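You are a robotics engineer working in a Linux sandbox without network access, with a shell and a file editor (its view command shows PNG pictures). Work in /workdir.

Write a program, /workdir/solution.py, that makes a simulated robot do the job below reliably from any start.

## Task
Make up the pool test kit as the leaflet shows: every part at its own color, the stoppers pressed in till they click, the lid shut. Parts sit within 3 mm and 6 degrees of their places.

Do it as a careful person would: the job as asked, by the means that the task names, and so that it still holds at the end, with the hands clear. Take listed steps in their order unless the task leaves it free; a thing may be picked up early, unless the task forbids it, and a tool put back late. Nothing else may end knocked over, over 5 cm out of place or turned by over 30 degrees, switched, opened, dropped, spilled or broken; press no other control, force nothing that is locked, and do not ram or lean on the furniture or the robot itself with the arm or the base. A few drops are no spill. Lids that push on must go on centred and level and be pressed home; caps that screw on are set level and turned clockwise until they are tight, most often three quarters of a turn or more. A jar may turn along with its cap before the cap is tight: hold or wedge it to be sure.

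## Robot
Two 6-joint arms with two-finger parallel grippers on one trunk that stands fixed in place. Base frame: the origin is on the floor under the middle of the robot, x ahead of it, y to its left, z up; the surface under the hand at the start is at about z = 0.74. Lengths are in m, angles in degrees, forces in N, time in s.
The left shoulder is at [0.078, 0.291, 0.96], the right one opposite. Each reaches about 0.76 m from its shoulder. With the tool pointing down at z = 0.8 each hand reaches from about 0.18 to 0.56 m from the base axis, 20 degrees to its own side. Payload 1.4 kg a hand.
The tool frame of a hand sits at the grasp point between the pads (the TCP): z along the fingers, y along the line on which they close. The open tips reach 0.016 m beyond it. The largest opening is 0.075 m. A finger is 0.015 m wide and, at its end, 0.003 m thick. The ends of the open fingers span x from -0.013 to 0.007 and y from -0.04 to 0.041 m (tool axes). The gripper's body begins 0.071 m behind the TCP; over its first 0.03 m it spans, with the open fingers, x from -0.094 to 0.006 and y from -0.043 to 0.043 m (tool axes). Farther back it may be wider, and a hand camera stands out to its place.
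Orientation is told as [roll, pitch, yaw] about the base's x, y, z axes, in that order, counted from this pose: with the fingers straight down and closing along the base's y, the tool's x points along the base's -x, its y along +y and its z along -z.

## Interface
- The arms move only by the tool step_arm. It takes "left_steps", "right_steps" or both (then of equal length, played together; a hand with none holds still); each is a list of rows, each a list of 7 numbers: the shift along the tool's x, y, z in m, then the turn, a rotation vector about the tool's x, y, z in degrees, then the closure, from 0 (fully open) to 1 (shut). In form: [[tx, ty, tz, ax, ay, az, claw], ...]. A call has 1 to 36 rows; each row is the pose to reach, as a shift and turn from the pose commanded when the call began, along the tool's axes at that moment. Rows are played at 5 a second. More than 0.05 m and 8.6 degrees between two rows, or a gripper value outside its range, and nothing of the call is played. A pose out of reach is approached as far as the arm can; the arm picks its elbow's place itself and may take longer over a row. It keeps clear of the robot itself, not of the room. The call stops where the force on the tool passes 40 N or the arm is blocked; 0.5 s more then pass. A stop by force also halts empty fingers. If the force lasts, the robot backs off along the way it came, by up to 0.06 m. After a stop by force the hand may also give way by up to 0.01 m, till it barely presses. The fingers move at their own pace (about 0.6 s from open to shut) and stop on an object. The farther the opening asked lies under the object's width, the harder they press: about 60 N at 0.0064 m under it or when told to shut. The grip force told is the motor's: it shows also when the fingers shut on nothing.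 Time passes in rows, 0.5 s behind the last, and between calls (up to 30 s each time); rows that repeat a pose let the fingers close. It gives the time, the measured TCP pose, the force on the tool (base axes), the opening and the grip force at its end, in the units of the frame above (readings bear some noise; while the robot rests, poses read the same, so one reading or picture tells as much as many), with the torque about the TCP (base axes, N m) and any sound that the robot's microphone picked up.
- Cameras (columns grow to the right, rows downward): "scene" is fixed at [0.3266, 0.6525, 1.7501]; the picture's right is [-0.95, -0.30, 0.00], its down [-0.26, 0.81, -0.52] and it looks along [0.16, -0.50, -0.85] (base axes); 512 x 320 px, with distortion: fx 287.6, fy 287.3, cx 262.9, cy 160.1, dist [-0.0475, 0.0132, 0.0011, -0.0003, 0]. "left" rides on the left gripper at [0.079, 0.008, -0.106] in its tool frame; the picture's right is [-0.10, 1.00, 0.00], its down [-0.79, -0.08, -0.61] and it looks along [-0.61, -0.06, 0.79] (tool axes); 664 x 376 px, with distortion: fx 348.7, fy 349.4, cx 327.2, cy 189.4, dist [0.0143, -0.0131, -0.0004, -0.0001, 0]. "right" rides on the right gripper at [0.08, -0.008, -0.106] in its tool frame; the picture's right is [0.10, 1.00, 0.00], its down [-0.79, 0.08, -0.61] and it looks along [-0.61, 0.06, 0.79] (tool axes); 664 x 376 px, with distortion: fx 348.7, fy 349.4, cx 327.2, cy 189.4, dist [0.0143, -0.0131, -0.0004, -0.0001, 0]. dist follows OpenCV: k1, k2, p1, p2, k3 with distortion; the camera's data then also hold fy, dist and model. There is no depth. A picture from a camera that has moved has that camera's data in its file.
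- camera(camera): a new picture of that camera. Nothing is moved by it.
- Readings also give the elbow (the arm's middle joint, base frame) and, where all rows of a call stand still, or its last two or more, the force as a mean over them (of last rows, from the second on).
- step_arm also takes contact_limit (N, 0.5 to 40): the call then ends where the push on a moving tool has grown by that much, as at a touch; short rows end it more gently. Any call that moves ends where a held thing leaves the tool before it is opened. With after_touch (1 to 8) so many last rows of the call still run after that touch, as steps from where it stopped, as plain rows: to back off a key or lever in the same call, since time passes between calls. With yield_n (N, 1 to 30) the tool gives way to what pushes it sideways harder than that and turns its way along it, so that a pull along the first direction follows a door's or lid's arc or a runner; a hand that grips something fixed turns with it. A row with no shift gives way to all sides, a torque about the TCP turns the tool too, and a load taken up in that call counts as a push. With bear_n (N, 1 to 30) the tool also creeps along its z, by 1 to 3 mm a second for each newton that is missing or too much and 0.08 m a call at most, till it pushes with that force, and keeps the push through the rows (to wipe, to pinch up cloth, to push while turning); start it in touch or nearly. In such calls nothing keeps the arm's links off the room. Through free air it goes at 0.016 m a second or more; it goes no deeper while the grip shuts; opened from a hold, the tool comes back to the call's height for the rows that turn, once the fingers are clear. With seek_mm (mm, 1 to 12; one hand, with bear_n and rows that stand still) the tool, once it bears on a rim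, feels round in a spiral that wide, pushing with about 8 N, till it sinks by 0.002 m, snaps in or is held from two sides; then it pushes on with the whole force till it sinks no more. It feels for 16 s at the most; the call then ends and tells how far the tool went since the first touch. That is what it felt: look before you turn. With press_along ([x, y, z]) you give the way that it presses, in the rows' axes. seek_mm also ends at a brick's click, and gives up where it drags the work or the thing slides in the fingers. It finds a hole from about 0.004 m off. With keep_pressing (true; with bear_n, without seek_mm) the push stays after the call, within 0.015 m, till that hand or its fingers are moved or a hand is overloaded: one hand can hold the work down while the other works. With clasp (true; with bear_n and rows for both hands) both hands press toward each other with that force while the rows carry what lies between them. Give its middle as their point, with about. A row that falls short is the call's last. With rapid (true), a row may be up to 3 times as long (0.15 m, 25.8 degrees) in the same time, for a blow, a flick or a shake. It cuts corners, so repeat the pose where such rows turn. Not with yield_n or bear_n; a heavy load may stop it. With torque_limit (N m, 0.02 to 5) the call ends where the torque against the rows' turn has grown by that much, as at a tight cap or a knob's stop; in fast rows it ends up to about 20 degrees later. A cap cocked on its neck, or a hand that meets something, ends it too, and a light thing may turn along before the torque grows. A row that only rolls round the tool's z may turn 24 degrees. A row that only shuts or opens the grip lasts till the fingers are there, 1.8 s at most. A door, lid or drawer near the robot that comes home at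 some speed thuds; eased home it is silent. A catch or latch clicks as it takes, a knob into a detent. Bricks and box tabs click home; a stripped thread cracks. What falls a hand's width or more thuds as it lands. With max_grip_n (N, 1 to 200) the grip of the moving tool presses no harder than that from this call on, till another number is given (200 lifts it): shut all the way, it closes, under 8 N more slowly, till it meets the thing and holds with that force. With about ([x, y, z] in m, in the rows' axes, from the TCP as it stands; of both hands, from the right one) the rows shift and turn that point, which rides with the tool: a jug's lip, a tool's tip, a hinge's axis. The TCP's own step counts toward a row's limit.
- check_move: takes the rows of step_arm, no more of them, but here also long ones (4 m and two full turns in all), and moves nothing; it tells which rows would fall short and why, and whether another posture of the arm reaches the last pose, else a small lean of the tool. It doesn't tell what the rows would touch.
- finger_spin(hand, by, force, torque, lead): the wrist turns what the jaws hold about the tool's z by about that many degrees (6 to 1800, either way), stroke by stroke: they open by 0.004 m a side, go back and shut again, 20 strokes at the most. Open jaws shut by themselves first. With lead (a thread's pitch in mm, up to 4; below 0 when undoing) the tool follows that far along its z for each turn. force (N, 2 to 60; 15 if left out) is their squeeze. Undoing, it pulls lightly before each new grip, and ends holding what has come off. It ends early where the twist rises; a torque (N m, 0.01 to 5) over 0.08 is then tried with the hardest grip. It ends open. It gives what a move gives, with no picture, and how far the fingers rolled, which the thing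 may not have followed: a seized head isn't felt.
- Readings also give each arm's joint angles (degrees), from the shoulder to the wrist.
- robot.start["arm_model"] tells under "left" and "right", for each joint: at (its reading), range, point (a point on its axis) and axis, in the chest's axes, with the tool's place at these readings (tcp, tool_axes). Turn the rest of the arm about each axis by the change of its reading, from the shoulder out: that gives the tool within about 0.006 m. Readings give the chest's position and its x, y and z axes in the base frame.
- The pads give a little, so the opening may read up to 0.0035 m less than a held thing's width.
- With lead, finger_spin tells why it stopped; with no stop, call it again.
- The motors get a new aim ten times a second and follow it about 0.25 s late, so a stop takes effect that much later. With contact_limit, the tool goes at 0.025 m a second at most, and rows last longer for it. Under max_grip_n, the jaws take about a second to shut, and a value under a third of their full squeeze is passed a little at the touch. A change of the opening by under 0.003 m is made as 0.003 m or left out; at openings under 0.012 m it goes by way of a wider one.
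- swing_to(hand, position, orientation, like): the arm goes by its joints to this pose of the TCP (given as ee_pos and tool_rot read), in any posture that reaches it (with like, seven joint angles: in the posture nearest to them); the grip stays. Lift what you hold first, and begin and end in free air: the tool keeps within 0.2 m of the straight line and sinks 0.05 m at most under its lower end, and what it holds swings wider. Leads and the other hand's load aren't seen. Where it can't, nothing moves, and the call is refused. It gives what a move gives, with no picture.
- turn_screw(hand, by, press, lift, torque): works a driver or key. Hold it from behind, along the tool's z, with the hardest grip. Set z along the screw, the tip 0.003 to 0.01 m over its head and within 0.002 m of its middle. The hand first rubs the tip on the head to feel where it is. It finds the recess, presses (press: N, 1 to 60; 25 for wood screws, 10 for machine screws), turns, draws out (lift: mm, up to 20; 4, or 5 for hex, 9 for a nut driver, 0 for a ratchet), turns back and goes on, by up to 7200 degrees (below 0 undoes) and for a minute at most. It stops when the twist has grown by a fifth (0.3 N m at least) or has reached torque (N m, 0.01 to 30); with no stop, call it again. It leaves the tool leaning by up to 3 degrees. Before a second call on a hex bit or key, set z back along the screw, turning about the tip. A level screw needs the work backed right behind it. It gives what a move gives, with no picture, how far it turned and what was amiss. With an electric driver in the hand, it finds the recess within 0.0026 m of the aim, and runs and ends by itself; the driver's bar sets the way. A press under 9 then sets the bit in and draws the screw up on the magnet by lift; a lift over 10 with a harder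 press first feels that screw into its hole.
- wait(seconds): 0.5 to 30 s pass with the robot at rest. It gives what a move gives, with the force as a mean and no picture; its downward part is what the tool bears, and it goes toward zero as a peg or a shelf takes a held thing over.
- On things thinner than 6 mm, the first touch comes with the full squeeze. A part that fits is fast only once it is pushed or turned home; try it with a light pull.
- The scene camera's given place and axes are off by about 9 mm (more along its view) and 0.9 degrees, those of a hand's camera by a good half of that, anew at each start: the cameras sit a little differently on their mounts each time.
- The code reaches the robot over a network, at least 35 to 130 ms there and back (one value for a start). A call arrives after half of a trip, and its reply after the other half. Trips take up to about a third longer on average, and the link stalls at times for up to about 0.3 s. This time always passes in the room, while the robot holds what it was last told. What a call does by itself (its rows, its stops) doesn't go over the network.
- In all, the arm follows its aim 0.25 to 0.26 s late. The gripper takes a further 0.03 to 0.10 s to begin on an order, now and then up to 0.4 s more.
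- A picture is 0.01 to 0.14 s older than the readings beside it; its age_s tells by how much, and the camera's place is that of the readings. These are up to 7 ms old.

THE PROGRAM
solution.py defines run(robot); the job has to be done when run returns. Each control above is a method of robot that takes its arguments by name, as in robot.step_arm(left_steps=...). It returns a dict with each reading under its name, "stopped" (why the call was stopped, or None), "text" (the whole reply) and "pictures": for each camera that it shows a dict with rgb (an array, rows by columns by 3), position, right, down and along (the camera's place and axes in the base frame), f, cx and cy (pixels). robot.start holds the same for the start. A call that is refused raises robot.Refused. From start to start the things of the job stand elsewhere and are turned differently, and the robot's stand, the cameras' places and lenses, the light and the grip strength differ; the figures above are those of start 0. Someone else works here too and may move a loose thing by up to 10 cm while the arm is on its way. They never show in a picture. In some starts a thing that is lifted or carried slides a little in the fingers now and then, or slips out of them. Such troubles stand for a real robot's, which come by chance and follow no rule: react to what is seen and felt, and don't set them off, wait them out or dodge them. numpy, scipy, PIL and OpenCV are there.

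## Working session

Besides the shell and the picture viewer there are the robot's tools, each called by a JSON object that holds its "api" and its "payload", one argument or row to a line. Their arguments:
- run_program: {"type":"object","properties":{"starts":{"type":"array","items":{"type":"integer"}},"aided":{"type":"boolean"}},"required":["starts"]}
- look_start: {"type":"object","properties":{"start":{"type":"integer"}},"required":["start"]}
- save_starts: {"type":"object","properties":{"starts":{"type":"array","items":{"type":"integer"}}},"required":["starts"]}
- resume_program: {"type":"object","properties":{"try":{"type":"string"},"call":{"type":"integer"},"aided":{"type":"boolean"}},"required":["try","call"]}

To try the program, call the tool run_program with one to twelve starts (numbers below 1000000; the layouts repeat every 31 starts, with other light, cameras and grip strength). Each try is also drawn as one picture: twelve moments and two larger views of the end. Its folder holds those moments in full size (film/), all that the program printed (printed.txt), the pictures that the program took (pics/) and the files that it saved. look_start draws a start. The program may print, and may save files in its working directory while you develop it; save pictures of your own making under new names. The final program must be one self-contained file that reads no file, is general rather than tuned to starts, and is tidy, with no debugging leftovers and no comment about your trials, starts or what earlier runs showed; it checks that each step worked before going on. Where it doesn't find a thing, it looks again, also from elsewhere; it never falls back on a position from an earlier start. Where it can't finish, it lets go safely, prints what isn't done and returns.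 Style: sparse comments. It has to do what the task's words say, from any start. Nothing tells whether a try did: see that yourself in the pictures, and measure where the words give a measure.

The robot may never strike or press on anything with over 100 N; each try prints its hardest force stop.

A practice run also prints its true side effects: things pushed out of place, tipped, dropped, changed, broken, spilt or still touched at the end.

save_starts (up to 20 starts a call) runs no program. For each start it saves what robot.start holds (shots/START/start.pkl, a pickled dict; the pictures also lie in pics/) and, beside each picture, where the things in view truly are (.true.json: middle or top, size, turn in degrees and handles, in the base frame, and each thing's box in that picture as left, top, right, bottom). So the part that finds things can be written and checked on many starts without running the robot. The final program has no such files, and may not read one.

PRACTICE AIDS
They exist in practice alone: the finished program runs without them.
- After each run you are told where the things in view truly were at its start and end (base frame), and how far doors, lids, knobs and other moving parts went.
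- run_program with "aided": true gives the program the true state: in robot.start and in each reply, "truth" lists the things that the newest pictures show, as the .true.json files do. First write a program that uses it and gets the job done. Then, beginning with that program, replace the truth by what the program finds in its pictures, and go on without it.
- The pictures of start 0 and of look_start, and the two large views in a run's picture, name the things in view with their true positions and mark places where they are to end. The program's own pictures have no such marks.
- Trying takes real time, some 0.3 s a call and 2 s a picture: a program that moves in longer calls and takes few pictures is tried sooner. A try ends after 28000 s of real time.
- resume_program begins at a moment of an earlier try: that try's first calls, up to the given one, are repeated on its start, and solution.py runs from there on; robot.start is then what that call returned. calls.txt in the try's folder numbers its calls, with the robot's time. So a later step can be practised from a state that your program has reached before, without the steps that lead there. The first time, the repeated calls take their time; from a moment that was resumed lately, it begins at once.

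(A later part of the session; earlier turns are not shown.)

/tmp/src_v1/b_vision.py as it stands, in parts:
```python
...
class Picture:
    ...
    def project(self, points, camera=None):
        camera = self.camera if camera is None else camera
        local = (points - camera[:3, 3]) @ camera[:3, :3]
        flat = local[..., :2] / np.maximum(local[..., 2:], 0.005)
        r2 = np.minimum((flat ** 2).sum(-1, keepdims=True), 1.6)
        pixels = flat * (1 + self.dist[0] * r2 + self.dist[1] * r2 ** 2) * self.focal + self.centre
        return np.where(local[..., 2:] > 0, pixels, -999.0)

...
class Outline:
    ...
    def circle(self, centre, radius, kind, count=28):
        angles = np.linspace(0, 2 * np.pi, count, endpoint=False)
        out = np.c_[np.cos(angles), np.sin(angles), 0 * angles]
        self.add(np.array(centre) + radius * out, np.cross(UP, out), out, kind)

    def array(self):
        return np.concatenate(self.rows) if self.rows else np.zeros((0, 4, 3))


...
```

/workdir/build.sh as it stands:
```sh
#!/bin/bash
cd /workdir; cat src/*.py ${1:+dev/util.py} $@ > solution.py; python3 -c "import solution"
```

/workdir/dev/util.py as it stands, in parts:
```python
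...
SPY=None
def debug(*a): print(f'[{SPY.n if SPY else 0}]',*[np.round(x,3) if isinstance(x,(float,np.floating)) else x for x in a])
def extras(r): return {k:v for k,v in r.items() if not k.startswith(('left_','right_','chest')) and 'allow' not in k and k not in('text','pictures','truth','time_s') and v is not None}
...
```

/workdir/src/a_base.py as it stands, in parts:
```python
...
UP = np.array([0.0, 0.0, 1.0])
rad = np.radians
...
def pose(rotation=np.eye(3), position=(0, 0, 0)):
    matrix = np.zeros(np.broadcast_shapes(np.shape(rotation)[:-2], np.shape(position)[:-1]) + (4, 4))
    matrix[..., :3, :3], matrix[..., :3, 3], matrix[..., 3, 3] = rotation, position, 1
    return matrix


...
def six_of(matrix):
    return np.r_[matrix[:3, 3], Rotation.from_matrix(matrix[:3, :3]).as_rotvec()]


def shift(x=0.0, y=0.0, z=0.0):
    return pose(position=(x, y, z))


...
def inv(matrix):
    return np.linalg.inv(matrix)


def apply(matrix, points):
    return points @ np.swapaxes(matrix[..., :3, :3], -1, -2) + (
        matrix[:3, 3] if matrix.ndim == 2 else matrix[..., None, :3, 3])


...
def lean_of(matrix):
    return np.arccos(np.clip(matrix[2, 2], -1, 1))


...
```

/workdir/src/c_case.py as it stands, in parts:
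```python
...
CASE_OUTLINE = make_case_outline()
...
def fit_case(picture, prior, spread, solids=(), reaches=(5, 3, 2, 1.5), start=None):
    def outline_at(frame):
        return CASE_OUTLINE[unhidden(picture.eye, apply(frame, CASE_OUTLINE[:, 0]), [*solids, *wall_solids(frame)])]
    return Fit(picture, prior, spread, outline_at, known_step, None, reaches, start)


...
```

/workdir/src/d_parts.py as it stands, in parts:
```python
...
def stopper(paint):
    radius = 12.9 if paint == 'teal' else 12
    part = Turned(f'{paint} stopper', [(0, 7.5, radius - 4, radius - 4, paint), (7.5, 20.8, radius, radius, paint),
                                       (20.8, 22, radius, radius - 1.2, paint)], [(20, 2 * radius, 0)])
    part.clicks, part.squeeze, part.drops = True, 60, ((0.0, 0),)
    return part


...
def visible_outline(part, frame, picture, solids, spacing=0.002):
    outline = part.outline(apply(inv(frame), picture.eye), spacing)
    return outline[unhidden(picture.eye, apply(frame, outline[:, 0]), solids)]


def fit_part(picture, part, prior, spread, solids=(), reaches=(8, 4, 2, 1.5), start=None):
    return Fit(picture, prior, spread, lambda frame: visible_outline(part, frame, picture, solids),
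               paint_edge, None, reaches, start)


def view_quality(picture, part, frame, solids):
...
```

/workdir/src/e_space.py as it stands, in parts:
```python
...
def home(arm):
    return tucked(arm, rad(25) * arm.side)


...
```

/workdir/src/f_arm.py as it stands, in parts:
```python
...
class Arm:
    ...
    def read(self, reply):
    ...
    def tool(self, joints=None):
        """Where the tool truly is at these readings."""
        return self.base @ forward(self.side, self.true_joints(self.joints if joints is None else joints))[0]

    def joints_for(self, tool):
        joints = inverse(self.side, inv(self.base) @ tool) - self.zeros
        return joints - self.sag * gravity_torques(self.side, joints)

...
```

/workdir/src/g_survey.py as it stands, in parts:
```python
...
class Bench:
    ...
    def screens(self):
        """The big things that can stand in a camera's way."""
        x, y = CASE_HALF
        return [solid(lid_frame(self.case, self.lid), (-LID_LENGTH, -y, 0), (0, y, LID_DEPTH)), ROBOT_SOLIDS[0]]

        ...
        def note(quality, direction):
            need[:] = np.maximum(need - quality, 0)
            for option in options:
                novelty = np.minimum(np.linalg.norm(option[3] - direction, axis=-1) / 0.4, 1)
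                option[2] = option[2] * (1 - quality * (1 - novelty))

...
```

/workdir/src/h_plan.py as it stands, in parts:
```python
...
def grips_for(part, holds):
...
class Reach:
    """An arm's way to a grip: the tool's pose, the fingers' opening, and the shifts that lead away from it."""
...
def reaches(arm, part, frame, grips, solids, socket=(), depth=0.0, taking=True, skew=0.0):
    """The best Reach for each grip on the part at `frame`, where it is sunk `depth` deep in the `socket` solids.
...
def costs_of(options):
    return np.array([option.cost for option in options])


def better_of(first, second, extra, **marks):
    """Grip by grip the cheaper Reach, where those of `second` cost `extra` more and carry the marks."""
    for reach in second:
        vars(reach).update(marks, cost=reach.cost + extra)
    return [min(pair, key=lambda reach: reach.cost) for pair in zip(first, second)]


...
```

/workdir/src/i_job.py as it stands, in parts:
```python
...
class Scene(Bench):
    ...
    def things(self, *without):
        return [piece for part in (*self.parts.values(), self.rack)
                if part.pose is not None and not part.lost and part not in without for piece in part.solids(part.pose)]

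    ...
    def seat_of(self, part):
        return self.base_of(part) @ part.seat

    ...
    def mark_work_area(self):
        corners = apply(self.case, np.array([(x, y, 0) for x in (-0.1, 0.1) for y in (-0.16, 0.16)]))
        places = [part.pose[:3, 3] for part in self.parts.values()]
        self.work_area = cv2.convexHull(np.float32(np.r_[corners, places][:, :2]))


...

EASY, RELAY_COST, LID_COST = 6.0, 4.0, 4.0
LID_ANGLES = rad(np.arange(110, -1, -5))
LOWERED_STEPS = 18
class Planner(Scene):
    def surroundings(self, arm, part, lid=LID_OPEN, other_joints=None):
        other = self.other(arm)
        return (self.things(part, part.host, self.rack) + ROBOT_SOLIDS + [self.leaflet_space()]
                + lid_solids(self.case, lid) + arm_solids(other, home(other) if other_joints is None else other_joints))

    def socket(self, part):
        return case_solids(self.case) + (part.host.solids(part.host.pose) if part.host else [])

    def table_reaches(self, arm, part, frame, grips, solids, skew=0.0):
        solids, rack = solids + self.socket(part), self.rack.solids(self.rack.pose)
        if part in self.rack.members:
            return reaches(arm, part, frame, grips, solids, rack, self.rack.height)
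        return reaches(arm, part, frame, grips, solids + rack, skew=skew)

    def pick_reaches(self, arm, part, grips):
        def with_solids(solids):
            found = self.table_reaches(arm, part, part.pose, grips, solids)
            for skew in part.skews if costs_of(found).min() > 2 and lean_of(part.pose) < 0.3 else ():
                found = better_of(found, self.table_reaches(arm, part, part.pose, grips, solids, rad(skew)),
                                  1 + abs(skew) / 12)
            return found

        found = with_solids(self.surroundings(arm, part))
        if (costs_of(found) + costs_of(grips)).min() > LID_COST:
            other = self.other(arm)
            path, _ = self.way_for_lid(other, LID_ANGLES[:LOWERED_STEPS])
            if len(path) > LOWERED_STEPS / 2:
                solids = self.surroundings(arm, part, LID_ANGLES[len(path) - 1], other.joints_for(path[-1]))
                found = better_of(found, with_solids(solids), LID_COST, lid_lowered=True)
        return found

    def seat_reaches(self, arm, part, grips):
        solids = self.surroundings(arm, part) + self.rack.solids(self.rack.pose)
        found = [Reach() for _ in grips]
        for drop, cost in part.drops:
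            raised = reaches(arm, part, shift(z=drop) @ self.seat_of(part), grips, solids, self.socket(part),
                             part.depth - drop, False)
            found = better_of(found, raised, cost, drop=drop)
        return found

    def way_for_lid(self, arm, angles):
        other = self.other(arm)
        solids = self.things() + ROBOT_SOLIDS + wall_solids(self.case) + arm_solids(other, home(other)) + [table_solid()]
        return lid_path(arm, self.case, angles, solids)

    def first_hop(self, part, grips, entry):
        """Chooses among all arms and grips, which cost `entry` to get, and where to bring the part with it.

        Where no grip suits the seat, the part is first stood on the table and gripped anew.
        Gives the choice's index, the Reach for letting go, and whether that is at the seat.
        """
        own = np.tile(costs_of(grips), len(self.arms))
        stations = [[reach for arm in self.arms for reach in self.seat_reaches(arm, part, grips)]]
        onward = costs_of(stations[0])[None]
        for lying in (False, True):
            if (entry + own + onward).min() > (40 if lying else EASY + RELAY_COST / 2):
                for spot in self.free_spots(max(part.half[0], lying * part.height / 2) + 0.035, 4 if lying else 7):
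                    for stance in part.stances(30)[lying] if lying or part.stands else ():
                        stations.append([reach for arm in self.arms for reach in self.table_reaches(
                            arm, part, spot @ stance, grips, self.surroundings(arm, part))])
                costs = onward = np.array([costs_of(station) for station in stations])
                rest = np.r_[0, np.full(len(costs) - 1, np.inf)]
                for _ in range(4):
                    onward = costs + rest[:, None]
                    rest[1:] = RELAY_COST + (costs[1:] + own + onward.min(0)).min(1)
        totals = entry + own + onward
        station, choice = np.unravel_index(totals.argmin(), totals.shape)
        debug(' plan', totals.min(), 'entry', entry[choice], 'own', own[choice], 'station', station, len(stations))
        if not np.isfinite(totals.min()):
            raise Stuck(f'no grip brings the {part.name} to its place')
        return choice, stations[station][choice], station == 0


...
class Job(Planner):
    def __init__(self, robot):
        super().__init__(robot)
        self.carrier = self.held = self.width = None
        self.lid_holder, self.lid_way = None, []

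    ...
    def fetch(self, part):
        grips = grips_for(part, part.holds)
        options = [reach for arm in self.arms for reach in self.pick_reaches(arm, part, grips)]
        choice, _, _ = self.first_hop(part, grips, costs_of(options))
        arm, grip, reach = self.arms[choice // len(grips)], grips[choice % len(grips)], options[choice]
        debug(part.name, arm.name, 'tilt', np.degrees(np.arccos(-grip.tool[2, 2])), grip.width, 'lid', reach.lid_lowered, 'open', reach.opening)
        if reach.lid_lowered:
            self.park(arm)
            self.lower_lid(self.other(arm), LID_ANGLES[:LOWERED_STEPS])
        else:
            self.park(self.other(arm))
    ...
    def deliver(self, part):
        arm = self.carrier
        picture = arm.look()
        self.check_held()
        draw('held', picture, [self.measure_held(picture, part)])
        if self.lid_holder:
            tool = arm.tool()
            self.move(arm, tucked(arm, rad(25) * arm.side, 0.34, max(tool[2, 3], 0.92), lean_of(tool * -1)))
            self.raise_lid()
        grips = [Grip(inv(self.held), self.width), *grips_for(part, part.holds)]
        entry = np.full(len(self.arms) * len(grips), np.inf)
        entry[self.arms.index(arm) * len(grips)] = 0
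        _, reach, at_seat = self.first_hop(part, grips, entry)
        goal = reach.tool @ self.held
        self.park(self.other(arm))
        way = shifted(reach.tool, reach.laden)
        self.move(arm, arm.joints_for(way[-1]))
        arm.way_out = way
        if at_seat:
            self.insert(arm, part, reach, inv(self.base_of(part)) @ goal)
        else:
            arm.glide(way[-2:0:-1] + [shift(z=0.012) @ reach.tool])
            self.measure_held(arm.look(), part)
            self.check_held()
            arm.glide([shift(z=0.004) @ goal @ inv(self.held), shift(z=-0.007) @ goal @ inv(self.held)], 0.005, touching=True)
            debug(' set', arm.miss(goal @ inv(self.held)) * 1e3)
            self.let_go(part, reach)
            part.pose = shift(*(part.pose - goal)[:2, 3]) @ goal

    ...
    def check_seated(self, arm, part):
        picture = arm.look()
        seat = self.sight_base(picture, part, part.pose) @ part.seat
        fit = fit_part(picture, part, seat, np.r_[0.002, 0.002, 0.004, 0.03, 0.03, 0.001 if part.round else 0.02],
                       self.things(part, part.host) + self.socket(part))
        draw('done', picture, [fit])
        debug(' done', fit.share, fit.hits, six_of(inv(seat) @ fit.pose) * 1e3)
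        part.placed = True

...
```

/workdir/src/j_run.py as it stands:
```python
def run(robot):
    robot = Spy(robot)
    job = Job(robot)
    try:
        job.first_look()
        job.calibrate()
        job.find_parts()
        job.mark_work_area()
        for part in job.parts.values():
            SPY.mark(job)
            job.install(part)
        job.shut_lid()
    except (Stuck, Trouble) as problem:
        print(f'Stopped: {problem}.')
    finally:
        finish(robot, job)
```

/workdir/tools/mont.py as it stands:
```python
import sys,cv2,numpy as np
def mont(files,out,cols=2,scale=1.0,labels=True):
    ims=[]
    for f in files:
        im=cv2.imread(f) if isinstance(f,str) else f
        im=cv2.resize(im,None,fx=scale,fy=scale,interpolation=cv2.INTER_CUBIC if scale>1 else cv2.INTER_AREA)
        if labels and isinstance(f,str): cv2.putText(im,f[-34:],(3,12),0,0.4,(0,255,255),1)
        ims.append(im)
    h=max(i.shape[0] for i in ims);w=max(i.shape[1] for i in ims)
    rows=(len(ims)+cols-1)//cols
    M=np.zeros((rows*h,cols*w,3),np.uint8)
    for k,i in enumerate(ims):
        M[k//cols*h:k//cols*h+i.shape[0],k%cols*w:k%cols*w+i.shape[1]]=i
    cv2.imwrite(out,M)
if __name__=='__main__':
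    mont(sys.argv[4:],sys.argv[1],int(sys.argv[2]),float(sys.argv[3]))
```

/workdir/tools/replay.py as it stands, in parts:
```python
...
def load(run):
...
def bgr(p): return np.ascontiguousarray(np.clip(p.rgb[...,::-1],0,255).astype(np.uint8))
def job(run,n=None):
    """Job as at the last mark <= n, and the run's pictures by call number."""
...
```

```bash
cd /workdir && cat > tools/p1.py <<'E'
from replay import *
S.debug=lambda*a:None
LY=pickle.load(open('../v/layouts.pkl','rb'))
st=pickle.load(open('../shots/0/start.pkl','rb'))
def setup(s):
    case,T=LY[s];j=Job(types.SimpleNamespace(start=st));j.case=case
    for a in j.arms: a.joints=home(a)
    j.note(j.rack,T['red slide'])
    for n,p in j.parts.items():
        if n in T and p not in j.rack.members: j.note(p,T[n])
    for p in j.parts.values():
        if p.pose is None: p.pose=case;p.skip=True
    j.mark_work_area();return j
def simulate(j,p):
    o='';tot=0
    for hop in range(5):
        G=grips_for(p,p.holds);opt=[r for a in j.arms for r in j.pick_reaches(a,p,G)]
        try: k,put,seat=j.first_hop(p,G,costs_of(opt))
        except Stuck: return o+f'NONE({costs_of(opt).min():.1f})',99
        g=G[k%len(G)];c=opt[k].cost+g.cost+put.cost;tot+=c+4*(hop>0)
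        o+=f"[{'lr'[k//len(G)]} {opt[k].cost:.1f}+{g.cost:.1f}+{put.cost:.1f} t{np.degrees(np.arctan2(g.tool[2,0]*-1,-g.tool[2,2])):.0f} w{g.width*1e3:.0f}{' LID'*opt[k].lid_lowered}{' SKEW'*(opt[k].opening>.07)}{f' drop{put.drop*1e3:.0f}'*(put.drop>.007)}]"
        j.rack.members.pop(p,None)
        if seat: return o,tot
        p.pose=put.tool@inv(g.tool)
    return o,99
if __name__=='__main__':
  for s in map(int,sys.argv[1:] or LY):
    j=setup(s);t=time.time();o=f'{s}: '
    for n,p in j.parts.items():
        if not hasattr(p,'skip'):
            d,tot=simulate(j,p)
            if tot>5: o+=f'{n} {d}; '
        j.rack.members.pop(p,None);p.placed=True;j.note(p,j.seat_of(p))
    o+='lid '+str([110-5*(len(j.way_for_lid(a,LID_ANGLES)[0])-1) for a in j.arms])
    print(o,round(time.time()-t),'s',flush=True)
E
cd tools; export OMP_NUM_THREADS=1; (python3 p1.py 0 1 2 3 4 5 6 7 8 > /tmp/a.txt 2>&1 &  python3 p1.py 9 10 13 14 15 16 17 18 19 > /tmp/b.txt 2>&1; wait); cat /tmp/a.txt /tmp/b.txt
```

```text
Traceback (most recent call last):
  File "/workdir/tools/p1.py", line 31, in <module>
    d,tot=simulate(j,p)
          ~~~~~~~~^^^^^
  File "/workdir/tools/p1.py", line 21, in simulate
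    o+=f"[{'lr'[k//len(G)]} {opt[k].cost:.1f}+{g.cost:.1f}+{put.cost:.1f} t{np.degrees(np.arctan2(g.tool[2,0]*-1,-g.tool[2,2])):.0f} w{g.width*1e3:.0f}{' LID'*opt[k].lid_lowered}{' SKEW'*(opt[k].opening>.07)}{f' drop{put.drop*1e3:.0f}'*(put.drop>.007)}]"
                                                                                                                                                                                   ~~~~~~~^^~~~~~~~~~~~~~~~~~~~
TypeError: can't multiply sequence by non-int of type 'numpy.bool'
Traceback (most recent call last):
  File "/workdir/tools/p1.py", line 31, in <module>
    d,tot=simulate(j,p)
          ~~~~~~~~^^^^^
  File "/workdir/tools/p1.py", line 21, in simulate
    o+=f"[{'lr'[k//len(G)]} {opt[k].cost:.1f}+{g.cost:.1f}+{put.cost:.1f} t{np.degrees(np.arctan2(g.tool[2,0]*-1,-g.tool[2,2])):.0f} w{g.width*1e3:.0f}{' LID'*opt[k].lid_lowered}{' SKEW'*(opt[k].opening>.07)}{f' drop{put.drop*1e3:.0f}'*(put.drop>.007)}]"
                                                                                                                                                                                   ~~~~~~~^^~~~~~~~~~~~~~~~~~~~
TypeError: can't multiply sequence by non-int of type 'numpy.bool'
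```

```bash
cd /workdir/tools; sed -i "s/\*(opt\[k\].opening>.07)/*bool(opt[k].opening>.07)/" p1.py; export OMP_NUM_THREADS=1; (python3 p1.py 0 1 2 3 4 5 6 7 8 > /tmp/a.txt 2>&1 &  python3 p1.py 9 10 13 14 15 16 17 18 19 > /tmp/b.txt 2>&1; wait); cat /tmp/a.txt /tmp/b.txt | cut -c1-700
```

```text
Still running in the background as job /tmp/bash_jobs.1000/f4f660c884c8 (pid 3836).
```

```bash
cat /tmp/a.txt /tmp/b.txt | cut -c1-700; top -bn1 | head -12
```

```text
0: block [r 5.1+1.0+0.2 t50 w28 SKEW]; yellow stopper [r 0.7+2.3+4.7 t-20 w24]; lid [0, 115] 65 s
1: block [r 4.3+0.5+0.1 t40 w28 SKEW][l 0.3+0.0+0.2 t25 w28]; lid [5, 5] 61 s
2: yellow slide [r 4.8+1.2+1.2 t55 w4 LID drop14]; red stopper [r 0.5+2.0+5.5 t-15 w24]; lid [0, 0] 56 s
3: yellow [l 5.2+0.8+0.3 t45 w26 LID]; block [r 6.3+1.3+0.2 t20 w28]; yellow stopper [l 1.4+1.0+2.7 t-0 w24]; lid [30, 30] 76 s
4: red stopper [r 0.5+2.3+5.0 t-20 w24]; lid [0, 0] 42 s
5: lid [0, 0] 47 s
6: block [r 4.1+1.8+0.0 t65 w28 SKEW][l 0.3+0.0+0.3 t15 w28]; red stopper [r 0.4+2.3+4.6 t-20 w24]; lid [0, 0] 80 s
7: yellow [l 4.7+0.8+0.3 t45 w26 LID]; lid [30, 30] 123 s
9: pink [l 4.5+1.2+0.4 t55 w26 LID]; lid [30, 30] 102 s
10: purple [l 4.3+1.0+0.2 t50 w26 LID]; lid [5, 5] 50 s
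13: block [l 1.3+4.4+0.2 t65 w28]; lid [30, 30] 74 s
14: block [r 10.6+3.1+0.7 t65 w28 LID SKEW][l 0.2+0.0+0.3 t15 w28]; yellow stopper [r 0.6+0.3+4.1 t10 w24]; red stopper [r 0.4+2.0+4.7 t-15 w24]; lid [0, 0] 56 s
15: red stopper [r 0.5+2.0+4.6 t-15 w24]; lid [0, 0] 32 s
16: block [r 0.2+1.0+0.0 t50 w28][l 0.4+0.0+0.3 t15 w28]; red stopper [r 0.7+0.3+4.0 t10 w24]; lid [5, 5] 68 s
17: block [r 10.2+2.6+0.1 t55 w28 LID SKEW][l 0.3+0.0+0.2 t25 w28]; lid [5, 5] 125 s
top - 04:14:54 up  2:21,  0 users,  load average: 2.09, 1.83, 1.08
Tasks: 84 total, 3 running, 81 sleep, 0 d-sleep, 0 stopped, 0 zombie
%Cpu(s): 88.6 us,  4.5 sy,  0.0 ni,  0.0 id,  0.0 wa,  0.0 hi,  0.0 si,  6.8 st 
MiB Mem :   3984.7 total,   3412.8 free,    502.7 used,    289.1 buff/cache     
MiB Swap:      0.0 total,      0.0 free,      0.0 used.   3482.0 avail Mem 

  PID USER      PR  NI    VIRT    RES    SHR S  %CPU  %MEM     TIME+ COMMAND
 3840 agent     20   0  439208 125216  53656 R  91.4   3.1   9:14.67 python3.13
 3841 agent     20   0  437156 123152  53620 R  81.8   3.0   9:19.60 python3.13
    1 root      10 -10   66248  13660   9996 S   0.0   0.3   0:41.42 process_a+
    2 root      20   0       0      0      0 S   0.0   0.0   0:00.01 kthreadd
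    3 root      20   0       0      0      0 S   0.0   0.0   0:00.00 pool_work+
```

```bash
cd /workdir && kill -- -$(cat /tmp/bash_jobs.1000/f4f660c884c8/pid); tail -2 /tmp/a.txt /tmp/b.txt | cut -c1-300; python3 - <<'E'
def sub(f,a,b,n=1):
    s=open(f).read(); assert a in s,(f,a); open(f,'w').write(s.replace(a,b,n))
sub('src/d_parts.py',"[(20, 2 * radius, 0)])","[(20, 2 * radius, 0), (23, 2 * radius, 0.8)])")
sub('src/i_job.py','''    def seat_reaches(self, arm, part, grips):
        solids = self.surroundings(arm, part) + self.rack.solids(self.rack.pose)
        found = [Reach() for _ in grips]
        for drop, cost in part.drops:
            raised = reaches(arm, part, shift(z=drop) @ self.seat_of(part), grips, solids, self.socket(part),
                             part.depth - drop, False)
            found = better_of(found, raised, cost, drop=drop)
        return found
''','''    def seat_reaches(self, arm, part, grips, wanted):
        solids = self.surroundings(arm, part) + self.rack.solids(self.rack.pose)
        found = np.array([Reach() for _ in grips])
        for drop, cost in part.drops:
            chosen = np.flatnonzero(wanted & (costs_of(found) > cost))
            if len(chosen):
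                raised = reaches(arm, part, shift(z=drop) @ self.seat_of(part), [grips[k] for k in chosen], solids,
                                 self.socket(part), part.depth - drop, False)
                found[chosen] = better_of(found[chosen], raised, cost, drop=drop)
        return found
''')
sub('src/i_job.py','''        own = np.tile(costs_of(grips), len(self.arms))
        stations = [[reach for arm in self.arms for reach in self.seat_reaches(arm, part, grips)]]
        onward = costs_of(stations[0])[None]
        for lying in (False, True):
            if (entry + own + onward).min() > (40 if lying else EASY + RELAY_COST / 2):
''','''        def at_seat(wanted):
            return [reach for arm, mine in zip(self.arms, wanted.reshape(2, -1))
                    for reach in self.seat_reaches(arm, part, grips, mine)]

        own, least = np.tile(costs_of(grips), 2), entry.min()
        stations = [at_seat(entry + own < least + EASY)]
        onward = costs_of(stations[0])[None]
        for lying in (False, True):
            if (entry + own + onward).min() > least + (30 if lying else EASY):
                if not lying:
                    stations = [at_seat(np.isfinite(own))]
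''')
sub('src/i_job.py',"EASY, RELAY_COST, LID_COST = 6.0, 4.0, 4.0","EASY, RELAY_COST, LID_COST = 6.0, 4.0, 5.0")
sub('src/i_job.py',"        grips = grips_for(part, part.holds)\n        options = [reach for arm in self.arms for reach in self.pick_reaches(arm, part, grips)]",
"        grips = self.grips[part]\n        options = self.pick_reaches(part, grips)")
sub('src/i_job.py',"*grips_for(part, part.holds)]","*self.grips[part]]")
sub('src/i_job.py',"        self.carrier = self.held = self.width = None\n","        self.grips = {part: grips_for(part, part.holds) for part in self.parts.values()}\n        self.carrier = self.held = self.width = None\n")
s=open('src/i_job.py').read()
a=s.index('    def pick_reaches(');b=s.index('    def seat_reaches(')
s=s[:a]+'''    def pick_reaches(self, part, grips):
        """Each arm's Reach for each grip; where the open lid is in the way, the other arm holds it lowered."""
        def with_solids(arm, solids):
            found = self.table_reaches(arm, part, part.pose, grips, solids)
            for skew in part.skews if costs_of(found).min() > 2 and lean_of(part.pose) < 0.3 else ():
                found = better_of(found, self.table_reaches(arm, part, part.pose, grips, solids, rad(skew)),
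                                  2 + abs(skew) / 12)
            return found

        found = [with_solids(arm, self.surroundings(arm, part)) for arm in self.arms]
        if min((costs_of(mine) + costs_of(grips)).min() for mine in found) > LID_COST:
            for k, arm in enumerate(self.arms):
                other = self.other(arm)
                path, _ = self.way_for_lid(other, LID_ANGLES[:LOWERED_STEPS])
                if len(path) > LOWERED_STEPS / 2:
                    solids = self.surroundings(arm, part, LID_ANGLES[len(path) - 1], other.joints_for(path[-1]))
                    found[k] = better_of(found[k], with_solids(arm, solids), LID_COST, lid_lowered=True)
        return found[0] + found[1]

'''+s[b:]
open('src/i_job.py','w').write(s)
sub('tools/p1.py',"G=grips_for(p,p.holds);opt=[r for a in j.arms for r in j.pick_reaches(a,p,G)]","G=j.grips[p];opt=j.pick_reaches(p,G)")
sub('dev/util.py',"def debug(*a): print(f'[{SPY.n if SPY else 0}]',","def debug(*a): print(f'[{SPY.n if SPY else 0} {time.process_time():.0f}s]',")
E
./build.sh dev/none.py; cd tools; python3 p1.py 4 7 | cut -c1-400
```

```text
4: lid [0, 0] 19 s
7: yellow [l 5.7+0.8+0.3 t45 w26 LID]; lid [30, 30] 27 stail: option used in invalid context -- 2
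```

```bash
cd /workdir && cat >> dev/util.py <<'E'
def true_of(part):
    for t in (SPY.log[-1]['truth'] or []):
        n=t['name'].replace(' reagent bottle','').replace('large ','').replace(' color slide',' slide').replace('twin comparator ','').replace('sample ','')
        if n==part.name: return f"true {t['centre']} tilt {t.get('tilt')} z {t.get('foot_top_z')}"
    return ''
E
sed -i "s/debug(' done', fit.share, fit.hits, six_of(inv(seat) @ fit.pose) \* 1e3)/debug(' done', fit.share, fit.hits, six_of(inv(seat) @ fit.pose) * 1e3, true_of(part))/" src/i_job.py; ./build.sh dev/none.py
```

```text
(no output)
```

{"api": "run_program", "payload": {
  "starts": [7,0],
  "aided": true
}}

```text
start 7: the program crashed; ended at 595 s after 321 calls; force stops 0; side effects: none; picture: runs/021_start7/film.png
truly, at the start (base frame, m): green reagent bottle middle [0.375, 0.271, 0.782], turned 36.0 degrees; red reagent bottle middle [0.479, 0.391, 0.782], turned -131.0 degrees; purple reagent bottle middle [0.233, 0.064, 0.782], turned 138.0 degrees; yellow reagent bottle middle [0.57, 0.088, 0.782], turned 130.0 degrees; black reagent bottle middle [0.475, 0.241, 0.782], turned 168.0 degrees; pink reagent bottle middle [0.412, 0.183, 0.782], turned 125.0 degrees; orange reagent bottle middle [0.265, 0.328, 0.782], turned 95.0 degrees; large brown reagent bottle middle [0.54, -0.239, 0.788], turned -9.0 degrees; large white reagent bottle middle [0.613, -0.195, 0.788], turned -77.0 degrees; twin comparator block middle [0.423, -0.488, 0.78], turned -167.0 degrees; red color slide middle [0.425, -0.357, 0.79], turned -85.0 degrees; yellow color slide middle [0.42, -0.307, 0.79], turned -85.0 degrees; sample tube middle [0.294, -0.236, 0.778], turned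 166.0 degrees; stirrer middle [0.431, -0.406, 0.792], turned -85.0 degrees; red stopper middle [0.331, -0.358, 0.751], turned 102.0 degrees; yellow stopper middle [0.282, -0.361, 0.751], turned 82.0 degrees
truly, at the end (base frame, m): green reagent bottle middle [0.375, 0.271, 0.782], turned 36.0 degrees; red reagent bottle middle [0.446, 0.094, 0.786], turned 167.0 degrees; purple reagent bottle middle [0.395, -0.046, 0.786], turned 87.0 degrees; yellow reagent bottle middle [0.447, -0.045, 0.786], turned 170.0 degrees; black reagent bottle middle [0.447, 0.001, 0.786], turned 136.0 degrees; blue reagent bottle middle [0.223, 0.118, 0.782], turned -22.0 degrees; pink reagent bottle middle [0.412, 0.183, 0.782], turned 125.0 degrees; orange reagent bottle middle [0.446, 0.047, 0.786], turned -7.0 degrees; large brown reagent bottle middle [0.445, -0.089, 0.792], turned 50.0 degrees; large white reagent bottle middle [0.445, -0.139, 0.792], turned -128.0 degrees; twin comparator block middle [0.423, -0.488, 0.78], turned -167.0 degrees; red color slide middle [0.425, -0.357, 0.79], turned -85.0 degrees; yellow color slide middle [0.42, -0.307, 0.79], turned -85.0 degrees; sample tube middle [0.294, -0.236, 0.778], turned 166.0 degrees; stirrer middle [0.431, -0.406, 0.792], turned -85.0 degrees; red stopper middle [0.331, -0.358, 0.751], turned 102.0 degrees
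truly, parts that move: test kit lid turns from 0 (shut) to 110 (open) degrees: 110 at the start, 30 to 110 on the way, 110 at the end
pen 0.05
[296 92s]  seen 0.914 96 [1.17 0.29 0.96 0.8  2.75 0.06]
[300 92s]  seen 0.953 102 [-0.29 -0.01  0.44  2.16  2.51 -0.27]
[301 92s]  gap 25.2 38.2 [0.4 0.  0.4]
[304 93s]  held 0.729 78 [-0.84  0.41 -0.81  6.56  5.27  0.08]
[304 93s]  plan 0.044 entry 0.0 own 0.0 station 0 1
[308 93s]  held 0.636 68 [-0.04 -0.05  0.08  0.12 -1.31 -0.03]
[308 93s]  case 0.988 171 [ 2.03 -0.39  0.06 -1.47 -0.    7.31]
[308 93s]  rel [-1.22  3.14 47.75  7.63 -4.34 -8.29]
[313 93s]  held 0.617 66 [-0.04  0.12  0.02  2.91  0.03 -0.01]
[313 93s]  case 0.966 171 [ 2.34 -0.99 -0.04 -0.72  0.49  5.8 ]
[313 93s]  rel [-0.17  0.92 30.72  3.04 -0.1   0.29]
[315 93s]  down [ -1.18   0.27 -10.68] [0.7 0.3 0.7] {}
[316 93s]  down [-0.81  0.09  0.73] [-0.1  0.7  4.8] {}
[321 94s]  case 0.281 52 [ 5.42  3.28  0.28 -4.93  0.68  9.81]
Traceback (most recent call last):
  File "solution.py", line 2096, in run
    job.install(part)
    ~~~~~~~~~~~^^^^^^
  File "solution.py", line 2024, in install
    self.deliver(part)
    ~~~~~~~~~~~~^^^^^^
  File "solution.py", line 1910, in deliver
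    self.insert(arm, part, reach, inv(self.base_of(part)) @ goal)
    ~~~~~~~~~~~^^^^^^^^^^^^^^^^^^^^^^^^^^^^^^^^^^^^^^^^^^^^^^^^^^
  File "solution.py", line 1972, in insert
    self.check_seated(arm, part)
    ~~~~~~~~~~~~~~~~~^^^^^^^^^^^
  File "solution.py", line 1999, in check_seated
    seat = self.sight_base(picture, part, part.pose) @ part.seat
           ~~~~~~~~~~~~~~~^^^^^^^^^^^^^^^^^^^^^^^^^^
  File "solution.py", line 1791, in sight_base
    self.find_case_again()
    ~~~~~~~~~~~~~~~~~~~~^^
  File "solution.py", line 1811, in find_case_again
    self.move(arm, goal)
    ~~~~~~~~~^^^^^^^^^^^
  File "solution.py", line 1228, in move
    arm.follow(route(arm, goal, arm.spheres(), solids))
    ~~~~~~~~~~^^^^^^^^^^^^^^^^^^^^^^^^^^^^^^^^^^^^^^^^^
  File "solution.py", line 1110, in follow
    self.play(path, **options)
    ~~~~~~~~~^^^^^^^^^^^^^^^^^
  File "solution.py", line 1091, in play
    self.send(forward(self.side, np.array(path))[0], **options)
              ~~~~~~~^^^^^^^^^^^^^^^^^^^^^^^^^^^
  File "solution.py", line 142, in forward
    s, c = np.sin(q[..., 0, :]), np.cos(q[..., 0, :])
                  ~^^^^^^^^^^^
IndexError: index 0 is out of bounds for axis 0 with size 0

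start 0: the program crashed; ended at 945 s after 538 calls; force stops 0; side effects: tk stirrer is still touched; picture: runs/021_start0/film.png
truly, at the start (base frame, m): green reagent bottle middle [0.336, 0.347, 0.782], turned 141.0 degrees; red reagent bottle middle [0.437, 0.454, 0.782], turned -66.0 degrees; purple reagent bottle middle [0.326, 0.143, 0.782], turned 30.0 degrees; yellow reagent bottle middle [0.492, 0.375, 0.782], turned 167.0 degrees; black reagent bottle middle [0.593, 0.447, 0.782], turned -20.0 degrees; blue reagent bottle middle [0.448, 0.316, 0.782], turned 129.0 degrees; pink reagent bottle middle [0.429, 0.523, 0.782], turned 13.0 degrees; orange reagent bottle middle [0.607, 0.551, 0.782], turned -2.0 degrees; large brown reagent bottle middle [0.438, -0.341, 0.788], turned 107.0 degrees; large white reagent bottle middle [0.675, -0.304, 0.788], turned -121.0 degrees; twin comparator block middle [0.691, -0.116, 0.78], turned -106.0 degrees; red color slide middle [0.505, -0.119, 0.79], turned -114.0 degrees; yellow color slide middle [0.526, -0.074, 0.79], turned -114.0 degrees; sample tube middle [0.343, -0.269, 0.778], turned 119.0 degrees; stirrer middle [0.486, -0.166, 0.792], turned -114.0 degrees; red stopper middle [0.389, -0.051, 0.751], turned 92.0 degrees
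truly, at the end (base frame, m): green reagent bottle middle [0.5, 0.196, 0.786], turned 68.0 degrees; red reagent bottle middle [0.553, 0.242, 0.786], turned -138.0 degrees; purple reagent bottle middle [0.498, 0.106, 0.786], turned 37.0 degrees; yellow reagent bottle middle [0.55, 0.104, 0.786], turned 134.0 degrees; black reagent bottle middle [0.551, 0.149, 0.786], turned -63.0 degrees; blue reagent bottle middle [0.499, 0.15, 0.786], turned 56.0 degrees; pink reagent bottle middle [0.502, 0.244, 0.786], turned -88.0 degrees; orange reagent bottle middle [0.553, 0.195, 0.786], turned -34.0 degrees; large brown reagent bottle middle [0.546, 0.059, 0.792], turned 126.0 degrees; large white reagent bottle middle [0.545, 0.009, 0.792], turned -84.0 degrees; twin comparator block middle [0.691, -0.116, 0.78], turned -106.0 degrees; yellow color slide middle [0.525, -0.074, 0.79], turned -115.0 degrees; sample tube middle [0.343, -0.269, 0.778], turned 119.0 degrees; stirrer middle [0.492, 0.008, 0.892], turned -93.0 degrees; red stopper middle [0.389, -0.051, 0.751], turned 92.0 degrees; yellow stopper middle [0.405, -0.178, 0.751], turned 54.0 degrees
truly, parts that move: test kit lid turns from 0 (shut) to 110 (open) degrees: 110 at the start, 110 to 110 on the way, 110 at the end
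9s]  down [ -0.12   0.2  -10.06] [-1.1  0.4  0.2] {}
[515 179s]  down [-1.07  0.63 -0.06] [-0.6  0.9  2.7] {}
[520 180s]  case 0.929 52 [ 2.02  2.47  0.84 -0.    0.88  0.58]
[520 180s]  done 0.705 55 [  0.55   0.33   1.48 -15.69  -0.85   0.  ] true [0.502, 0.244, 0.786] tilt 0 z [0.744, 0.829]
[520 181s]  plan 0.016 entry 0.011 own 0.0 station 0 1
[520 181s] stirrer right tilt 30.0 0.014 lid False open 0.038
[524 182s]  seen 0.756 59 [ 0.76 -2.01  0.2  -2.07  2.25 -0.01]
[529 182s]  seen 0.803 61 [ 0.84  0.03 -0.7   6.89  2.71 -0.13]
[530 182s]  gap 12.6 38.8 [-1.1 -0.5  0.1]
[533 182s]  held 0.773 75 [  2.9   -0.84   0.44  -9.9  -28.08   0.03]
[533 182s]  plan 0.005 entry 0.0 own 0.0 station 0 1
[537 182s]  held 0.629 61 [-3.02 -0.64 -0.18 -5.87 18.35 -0.04]
[537 182s]  case 0.398 45 [ 1.85  2.57  0.86 -2.12  4.18  5.5 ]
Traceback (most recent call last):
  File "solution.py", line 2096, in run
    job.install(part)
    ~~~~~~~~~~~^^^^^^
  File "solution.py", line 2024, in install
    self.deliver(part)
    ~~~~~~~~~~~~^^^^^^
  File "solution.py", line 1910, in deliver
    self.insert(arm, part, reach, inv(self.base_of(part)) @ goal)
    ~~~~~~~~~~~^^^^^^^^^^^^^^^^^^^^^^^^^^^^^^^^^^^^^^^^^^^^^^^^^^
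  File "solution.py", line 1956, in insert
    self.aim_at_seat(arm, part, goal, rim + 0.005)
    ~~~~~~~~~~~~~~~~^^^^^^^^^^^^^^^^^^^^^^^^^^^^^^
  File "solution.py", line 1926, in aim_at_seat
    base = self.sight_base(picture, part, picture.tool @ self.held)
  File "solution.py", line 1791, in sight_base
    self.find_case_again()
    ~~~~~~~~~~~~~~~~~~~~^^
  File "solution.py", line 1811, in find_case_again
    self.move(arm, goal)
    ~~~~~~~~~^^^^^^^^^^^
  File "solution.py", line 1228, in move
    arm.follow(route(arm, goal, arm.spheres(), solids))
    ~~~~~~~~~~^^^^^^^^^^^^^^^^^^^^^^^^^^^^^^^^^^^^^^^^^
  File "solution.py", line 1110, in follow
    self.play(path, **options)
    ~~~~~~~~~^^^^^^^^^^^^^^^^^
  File "solution.py", line 1091, in play
    self.send(forward(self.side, np.array(path))[0], **options)
              ~~~~~~~^^^^^^^^^^^^^^^^^^^^^^^^^^^
  File "solution.py", line 142, in forward
    s, c = np.sin(q[..., 0, :]), np.cos(q[..., 0, :])
                  ~^^^^^^^^^^^
IndexError: index 0 is out of bounds for axis 0 with size 0
```

```bash
cd /workdir && cat > tools/c6.py <<'E'
from replay import *
out=[]
for s in sys.argv[1:]:
    run,n,name=s.split(':');j,pics,L=job(run,int(n));p=pics[int(n)];part=j.parts[name]
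    so=j.things(part)
    for re in((16,8,4,2,1.5),(10,5,3,1.5),(6,3,2,1.5)):
        f=fit_case(p,j.case,np.r_[[0.004]*3,[0.01]*3],so,re);print(re,f.share,f.hits,six_of(inv(j.case)@f.pose)*1e3)
    im=bgr(p)
    for u in p.project(apply(j.case,CASE_OUTLINE[:,0])): cv2.circle(im,tuple(u.round().astype(int)),0,(0,0,255),-1)
    out.append(im[::-1,::-1].copy())
mont(out,'../v/m.png',2)
E
rm -f v/m.png; cd tools; python3 c6.py 021_start7:321:purple 021_start0:537:stirrer; cd ..; grep -h "candidates\|closer\|survey\|missed\|tab\|led\|raised\|releas\|trying" runs/021_start*/printed.txt | cut -c1-190
```

```text
(16, 8, 4, 2, 1.5) 0.8915094339622641 189 [ 0.84  0.18  0.21 -2.56  1.   10.88]
(10, 5, 3, 1.5) 0.8915094339622641 189 [ 0.84  0.18  0.21 -2.54  1.09 10.89]
(6, 3, 2, 1.5) 0.8915094339622641 189 [ 0.84  0.17  0.21 -2.54  1.   10.89]
(16, 8, 4, 2, 1.5) 0.391304347826087 45 [ 1.85  2.57  0.86 -2.12  4.18  5.5 ]
(10, 5, 3, 1.5) 0.918918918918919 102 [-1.63  0.76 -0.58 -2.17  1.11 -1.53]
(6, 3, 2, 1.5) 0.9826086956521739 113 [-1.84  0.78 -0.6  -2.04  3.63  0.54]
[56 10s] survey 9 0.125 0.047
[85 14s]  candidates yellow [(np.float64(0.88), [0.493, 0.365], np.float64(0.0))]
[85 14s]  candidates orange [(np.float64(0.68), [0.611, 0.539], np.float64(0.0))]
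[85 14s] survey 3 0.0 0.0
[95 15s]  closer [(np.float64(0.74), [0.612, 0.539])]
[95 16s]  candidates red [(np.float64(0.84), [0.439, 0.446], np.float64(0.0))]
[95 16s]  candidates purple [(np.float64(0.82), [0.322, 0.137], np.float64(0.0))]
[95 17s]  candidates blue [(np.float64(0.76), [0.446, 0.307], np.float64(0.0))]
[95 18s]  candidates green [(np.float64(0.84), [0.336, 0.342], np.float64(0.0))]
[95 19s]  candidates pink [(np.float64(0.87), [0.432, 0.515], np.float64(0.0))]
[95 19s]  candidates black [(np.float64(0.7), [0.595, 0.437], np.float64(0.0))]
[95 28s]  candidates brown [(np.float64(0.77), [0.425, -0.348], np.float64(0.0)), (np.float64(0.59), [0.42, -0.339], np.float64(0.0))]
[95 30s]  candidates rack [(np.float64(0.7), [0.497, -0.129], np.float64(0.0))]
[95 33s]  candidates block [(np.float64(0.36), [0.685, -0.129], np.float64(0.0)), (np.float64(0.19), [0.657, -0.12], np.float64(0.0)), (np.float64(0.18), [0.65, -0.136], np.float64(0.0))]
[95 33s] survey 3 0.0 0.0
[105 34s]  closer [(np.float64(0.22), [0.653, -0.123])]
[105 38s]  candidates tube [(np.float64(0.65), [0.332, -0.277], np.float64(0.0))]
[105 38s] survey 2 0.0 0.0
[111 39s]  closer [(np.float64(0.43), [0.334, -0.277])]
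[111 41s]  candidates white [(np.float64(0.28), [0.713, 0.248], np.float64(0.0)), (np.float64(0.22), [0.678, 0.25], np.float64(0.0)), (np.float64(0.22), [0.718, 0.229], np.float64(0.0))]
[111 41s] survey 3 0.061 0.0
[121 43s]  closer [(np.float64(0.25), [0.754, 0.266])]
[121 53s]  candidates teal stopper [(np.float64(0.91), [0.387, -0.121], np.float64(0.0))]
[121 54s]  candidates yellow stopper [(np.float64(0.85), [0.396, -0.186], np.float64(0.0))]
[121 55s]  candidates red stopper [(np.float64(0.9), [0.382, -0.058], np.float64(0.0))]
[121 55s] survey 12 0.184 0.073
[158 71s]  candidates block [(np.float64(0.53), [0.683, -0.131], np.float64(0.0)), (np.float64(0.26), [0.654, -0.128], np.float64(0.0)), (np.float64(0.22), [0.659, -0.113], np.float64(0.0))]
[158 71s] survey 3 0.0 0.0
[169 74s]  closer [(np.float64(0.25), [0.681, -0.128])]
[169 74s] survey 12 0.139 0.039
[207 103s]  candidates white [(np.float64(0.51), [0.667, -0.316], np.float64(0.0)), (np.float64(0.42), [0.346, -0.535], np.float64(1.6)), (np.float64(0.25), [0.682, 0.207], np.float64(1.6))]
[207 103s] survey 3 0.0 0.0
[218 111s] survey 2 0.0 0.0
[224 116s]  closer [(np.float64(0.48), [0.661, -0.317]), (np.float64(0.29), [0.451, -0.525])]
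[56 9s] survey 12 0.129 0.051
[94 13s]  candidates yellow [(np.float64(0.65), [0.569, 0.073], np.float64(0.0))]
[94 13s] survey 3 0.469 0.0
[104 14s]  closer [(np.float64(0.89), [0.567, 0.07])]
[104 14s]  candidates orange [(np.float64(0.8), [0.271, 0.323], np.float64(0.0))]
[104 15s]  candidates red [(np.float64(0.85), [0.487, 0.378], np.float64(0.0))]
[104 15s]  candidates purple [(np.float64(0.74), [0.228, 0.059], np.float64(0.0))]
[104 16s]  candidates blue [(np.float64(0.8), [0.221, 0.113], np.float64(0.0)), (np.float64(0.2), [0.48, -0.175], np.float64(0.0))]
[104 17s]  candidates green [(np.float64(0.75), [0.379, 0.262], np.float64(0.0))]
[104 18s]  candidates pink [(np.float64(0.89), [0.412, 0.172], np.float64(0.0))]
[104 19s]  candidates black [(np.float64(0.57), [0.479, 0.227], np.float64(0.0)), (np.float64(0.29), [0.337, 0.557], np.float64(0.0)), (np.float64(0.26), [0.354, 0.549], np.float64(0.0))]
[104 19s] survey 2 0.0 0.0
[110 19s]  closer [(np.float64(0.57), [0.478, 0.228])]
[110 28s]  candidates brown [(np.float64(0.82), [0.525, -0.253], np.float64(0.0)), (np.float64(0.65), [0.515, -0.247], np.float64(0.0))]
[110 29s]  candidates rack [(np.float64(0.73), [0.408, -0.366], np.float64(0.0))]
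[110 31s]  candidates block [(np.float64(0.75), [0.401, -0.497], np.float64(0.0)), (np.float64(0.55), [0.41, -0.496], np.float64(0.0)), (np.float64(0.48), [0.387, -0.499], np.float64(0.0))]
[110 35s]  candidates tube [(np.float64(0.56), [0.28, -0.244], np.float64(0.0))]
[110 35s] survey 2 0.0 0.0
[117 36s]  closer [(np.float64(0.67), [0.278, -0.242])]
[117 41s]  candidates white [(np.float64(0.79), [0.598, -0.212], np.float64(0.0)), (np.float64(0.34), [0.482, -0.166], np.float64(0.0)), (np.float64(0.23), [0.636, 0.096], np.float64(0.0))]
[117 53s]  candidates teal stopper [(np.float64(0.92), [0.214, -0.296], np.float64(0.0))]
[117 53s]  candidates yellow stopper [(np.float64(0.87), [0.265, -0.368], np.float64(0.0))]
[117 54s]  candidates red stopper [(np.float64(0.86), [0.314, -0.365], np.float64(0.0)), (np.float64(0.55), [0.482, 0.375], np.float64(0.0))]
[121 55s]  tab 0.05 17
[122 55s]  led 0.05 [ 2.66  0.8  -0.25] [-2.6 -1.7 -0.1] {}
[134 56s]  raised 0.05 [-1.21  0.24  0.06] [-3.9 -2.7 -1.7] {}
[137 56s]  released 
```

View /workdir/v/m.png

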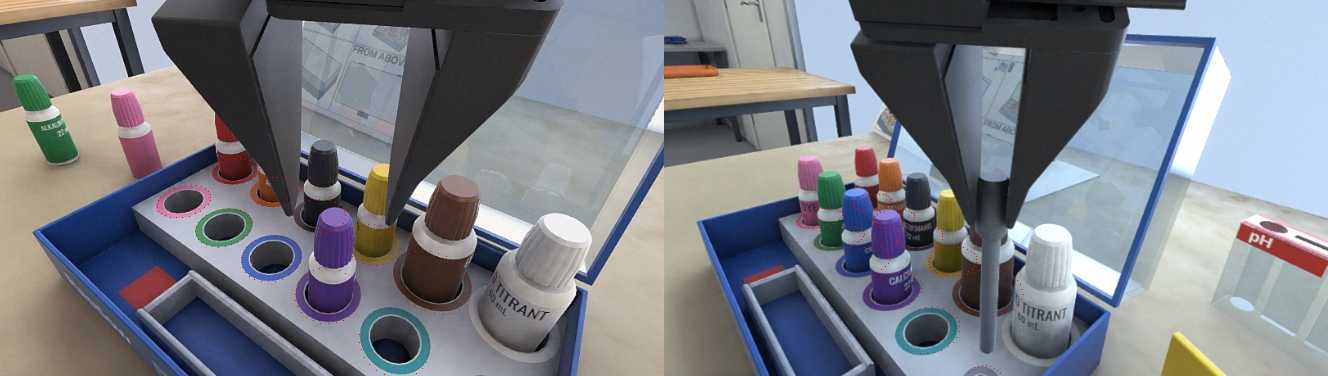

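```bash
cd /workdir && cat > tools/d3.py <<'E'
from replay import *
run,name,lo,hi=sys.argv[1:5];j,pics,L=job(run);part=j.parts.get(name,j.rack);out=[]
for n,p in pics.items():
    if int(lo)<=n<=int(hi):
        q=view_quality(p,part,part.pose,j.screens())
        if q<.05: continue
        f=fit_part(p,part,part.pose,np.r_[[.004]*3,[.03]*3],j.screens(),(10,5,2.5));print(n,round(q,2),round(f.share,2),f.tried,six_of(inv(part.pose)@f.pose)*1e3)
        c=p.project(apply(part.pose,part.height/2*UP));r=int(.075*350/np.linalg.norm(p.eye-part.pose[:3,3]));k=160/r
        A=np.array([[-k,0,160+k*c[0]],[0,-k,160+k*c[1]]]);im=cv2.warpAffine(bgr(p),A,(320,320),flags=cv2.INTER_CUBIC)
        for u in p.project(apply(f.pose,visible_outline(part,f.pose,p,j.screens())[:,0])): cv2.circle(im,tuple((A@[*u,1]).round().astype(int)),1,(255,0,255),-1)
        for u,m in zip(f.pixels,f.miss): cv2.circle(im,tuple((A@[*u,1]).round().astype(int)),1,(0,255,0),-1)
        cv2.putText(im,f'{n} {f.share:.2f}',(2,12),0,.45,(0,0,0));out.append(im)
mont(out[:12],'../v/m.png',4)
E
rm -f v/m.png; cd tools; python3 d3.py 021_start0 block 56 169
```

```text
56 0.34 0.42 260 [-1.11  2.93 -2.66 -0.33 -3.44 -2.43]
79 0.31 0.4 260 [ -3.31   3.13  -0.31  -2.18 -15.28 -21.94]
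82 1.28 0.32 253 [  0.33  -0.05  -1.17 -20.05  -2.24 -17.09]
99 1.02 0.14 257 [ -4.05   3.49  -5.13  29.71 -20.92  -9.84]
102 0.87 0.35 218 [-2.67  3.19 -4.09 11.04 -3.65 -8.21]
105 0.86 0.21 235 [  0.37  -0.12   0.3   -9.62   9.35 -14.57]
130 0.16 0.79 73 [ 0.35 -0.18 -1.17  1.09  1.32  4.01]
142 0.24 0.77 98 [-0.72  0.92 -0.48 -3.35 -3.68 -8.75]
146 0.22 0.66 123 [  0.55   2.28  -0.7   -3.8   10.01 -13.56]
155 0.82 0.37 260 [ -2.61  -0.86  -1.52  10.41  10.31 -21.16]
158 0.11 0.41 145 [ -0.74   2.32  -2.28  -0.95 -18.86 -11.37]
162 0.76 0.43 235 [  0.63   2.68  -4.58  -2.     2.28 -10.26]
166 1.07 0.23 260 [ -5.12   2.5   -5.28  17.16 -11.27  -4.63]
169 1.01 0.18 260 [ -0.4    3.88  -5.49  37.84  -9.22 -16.78]
```

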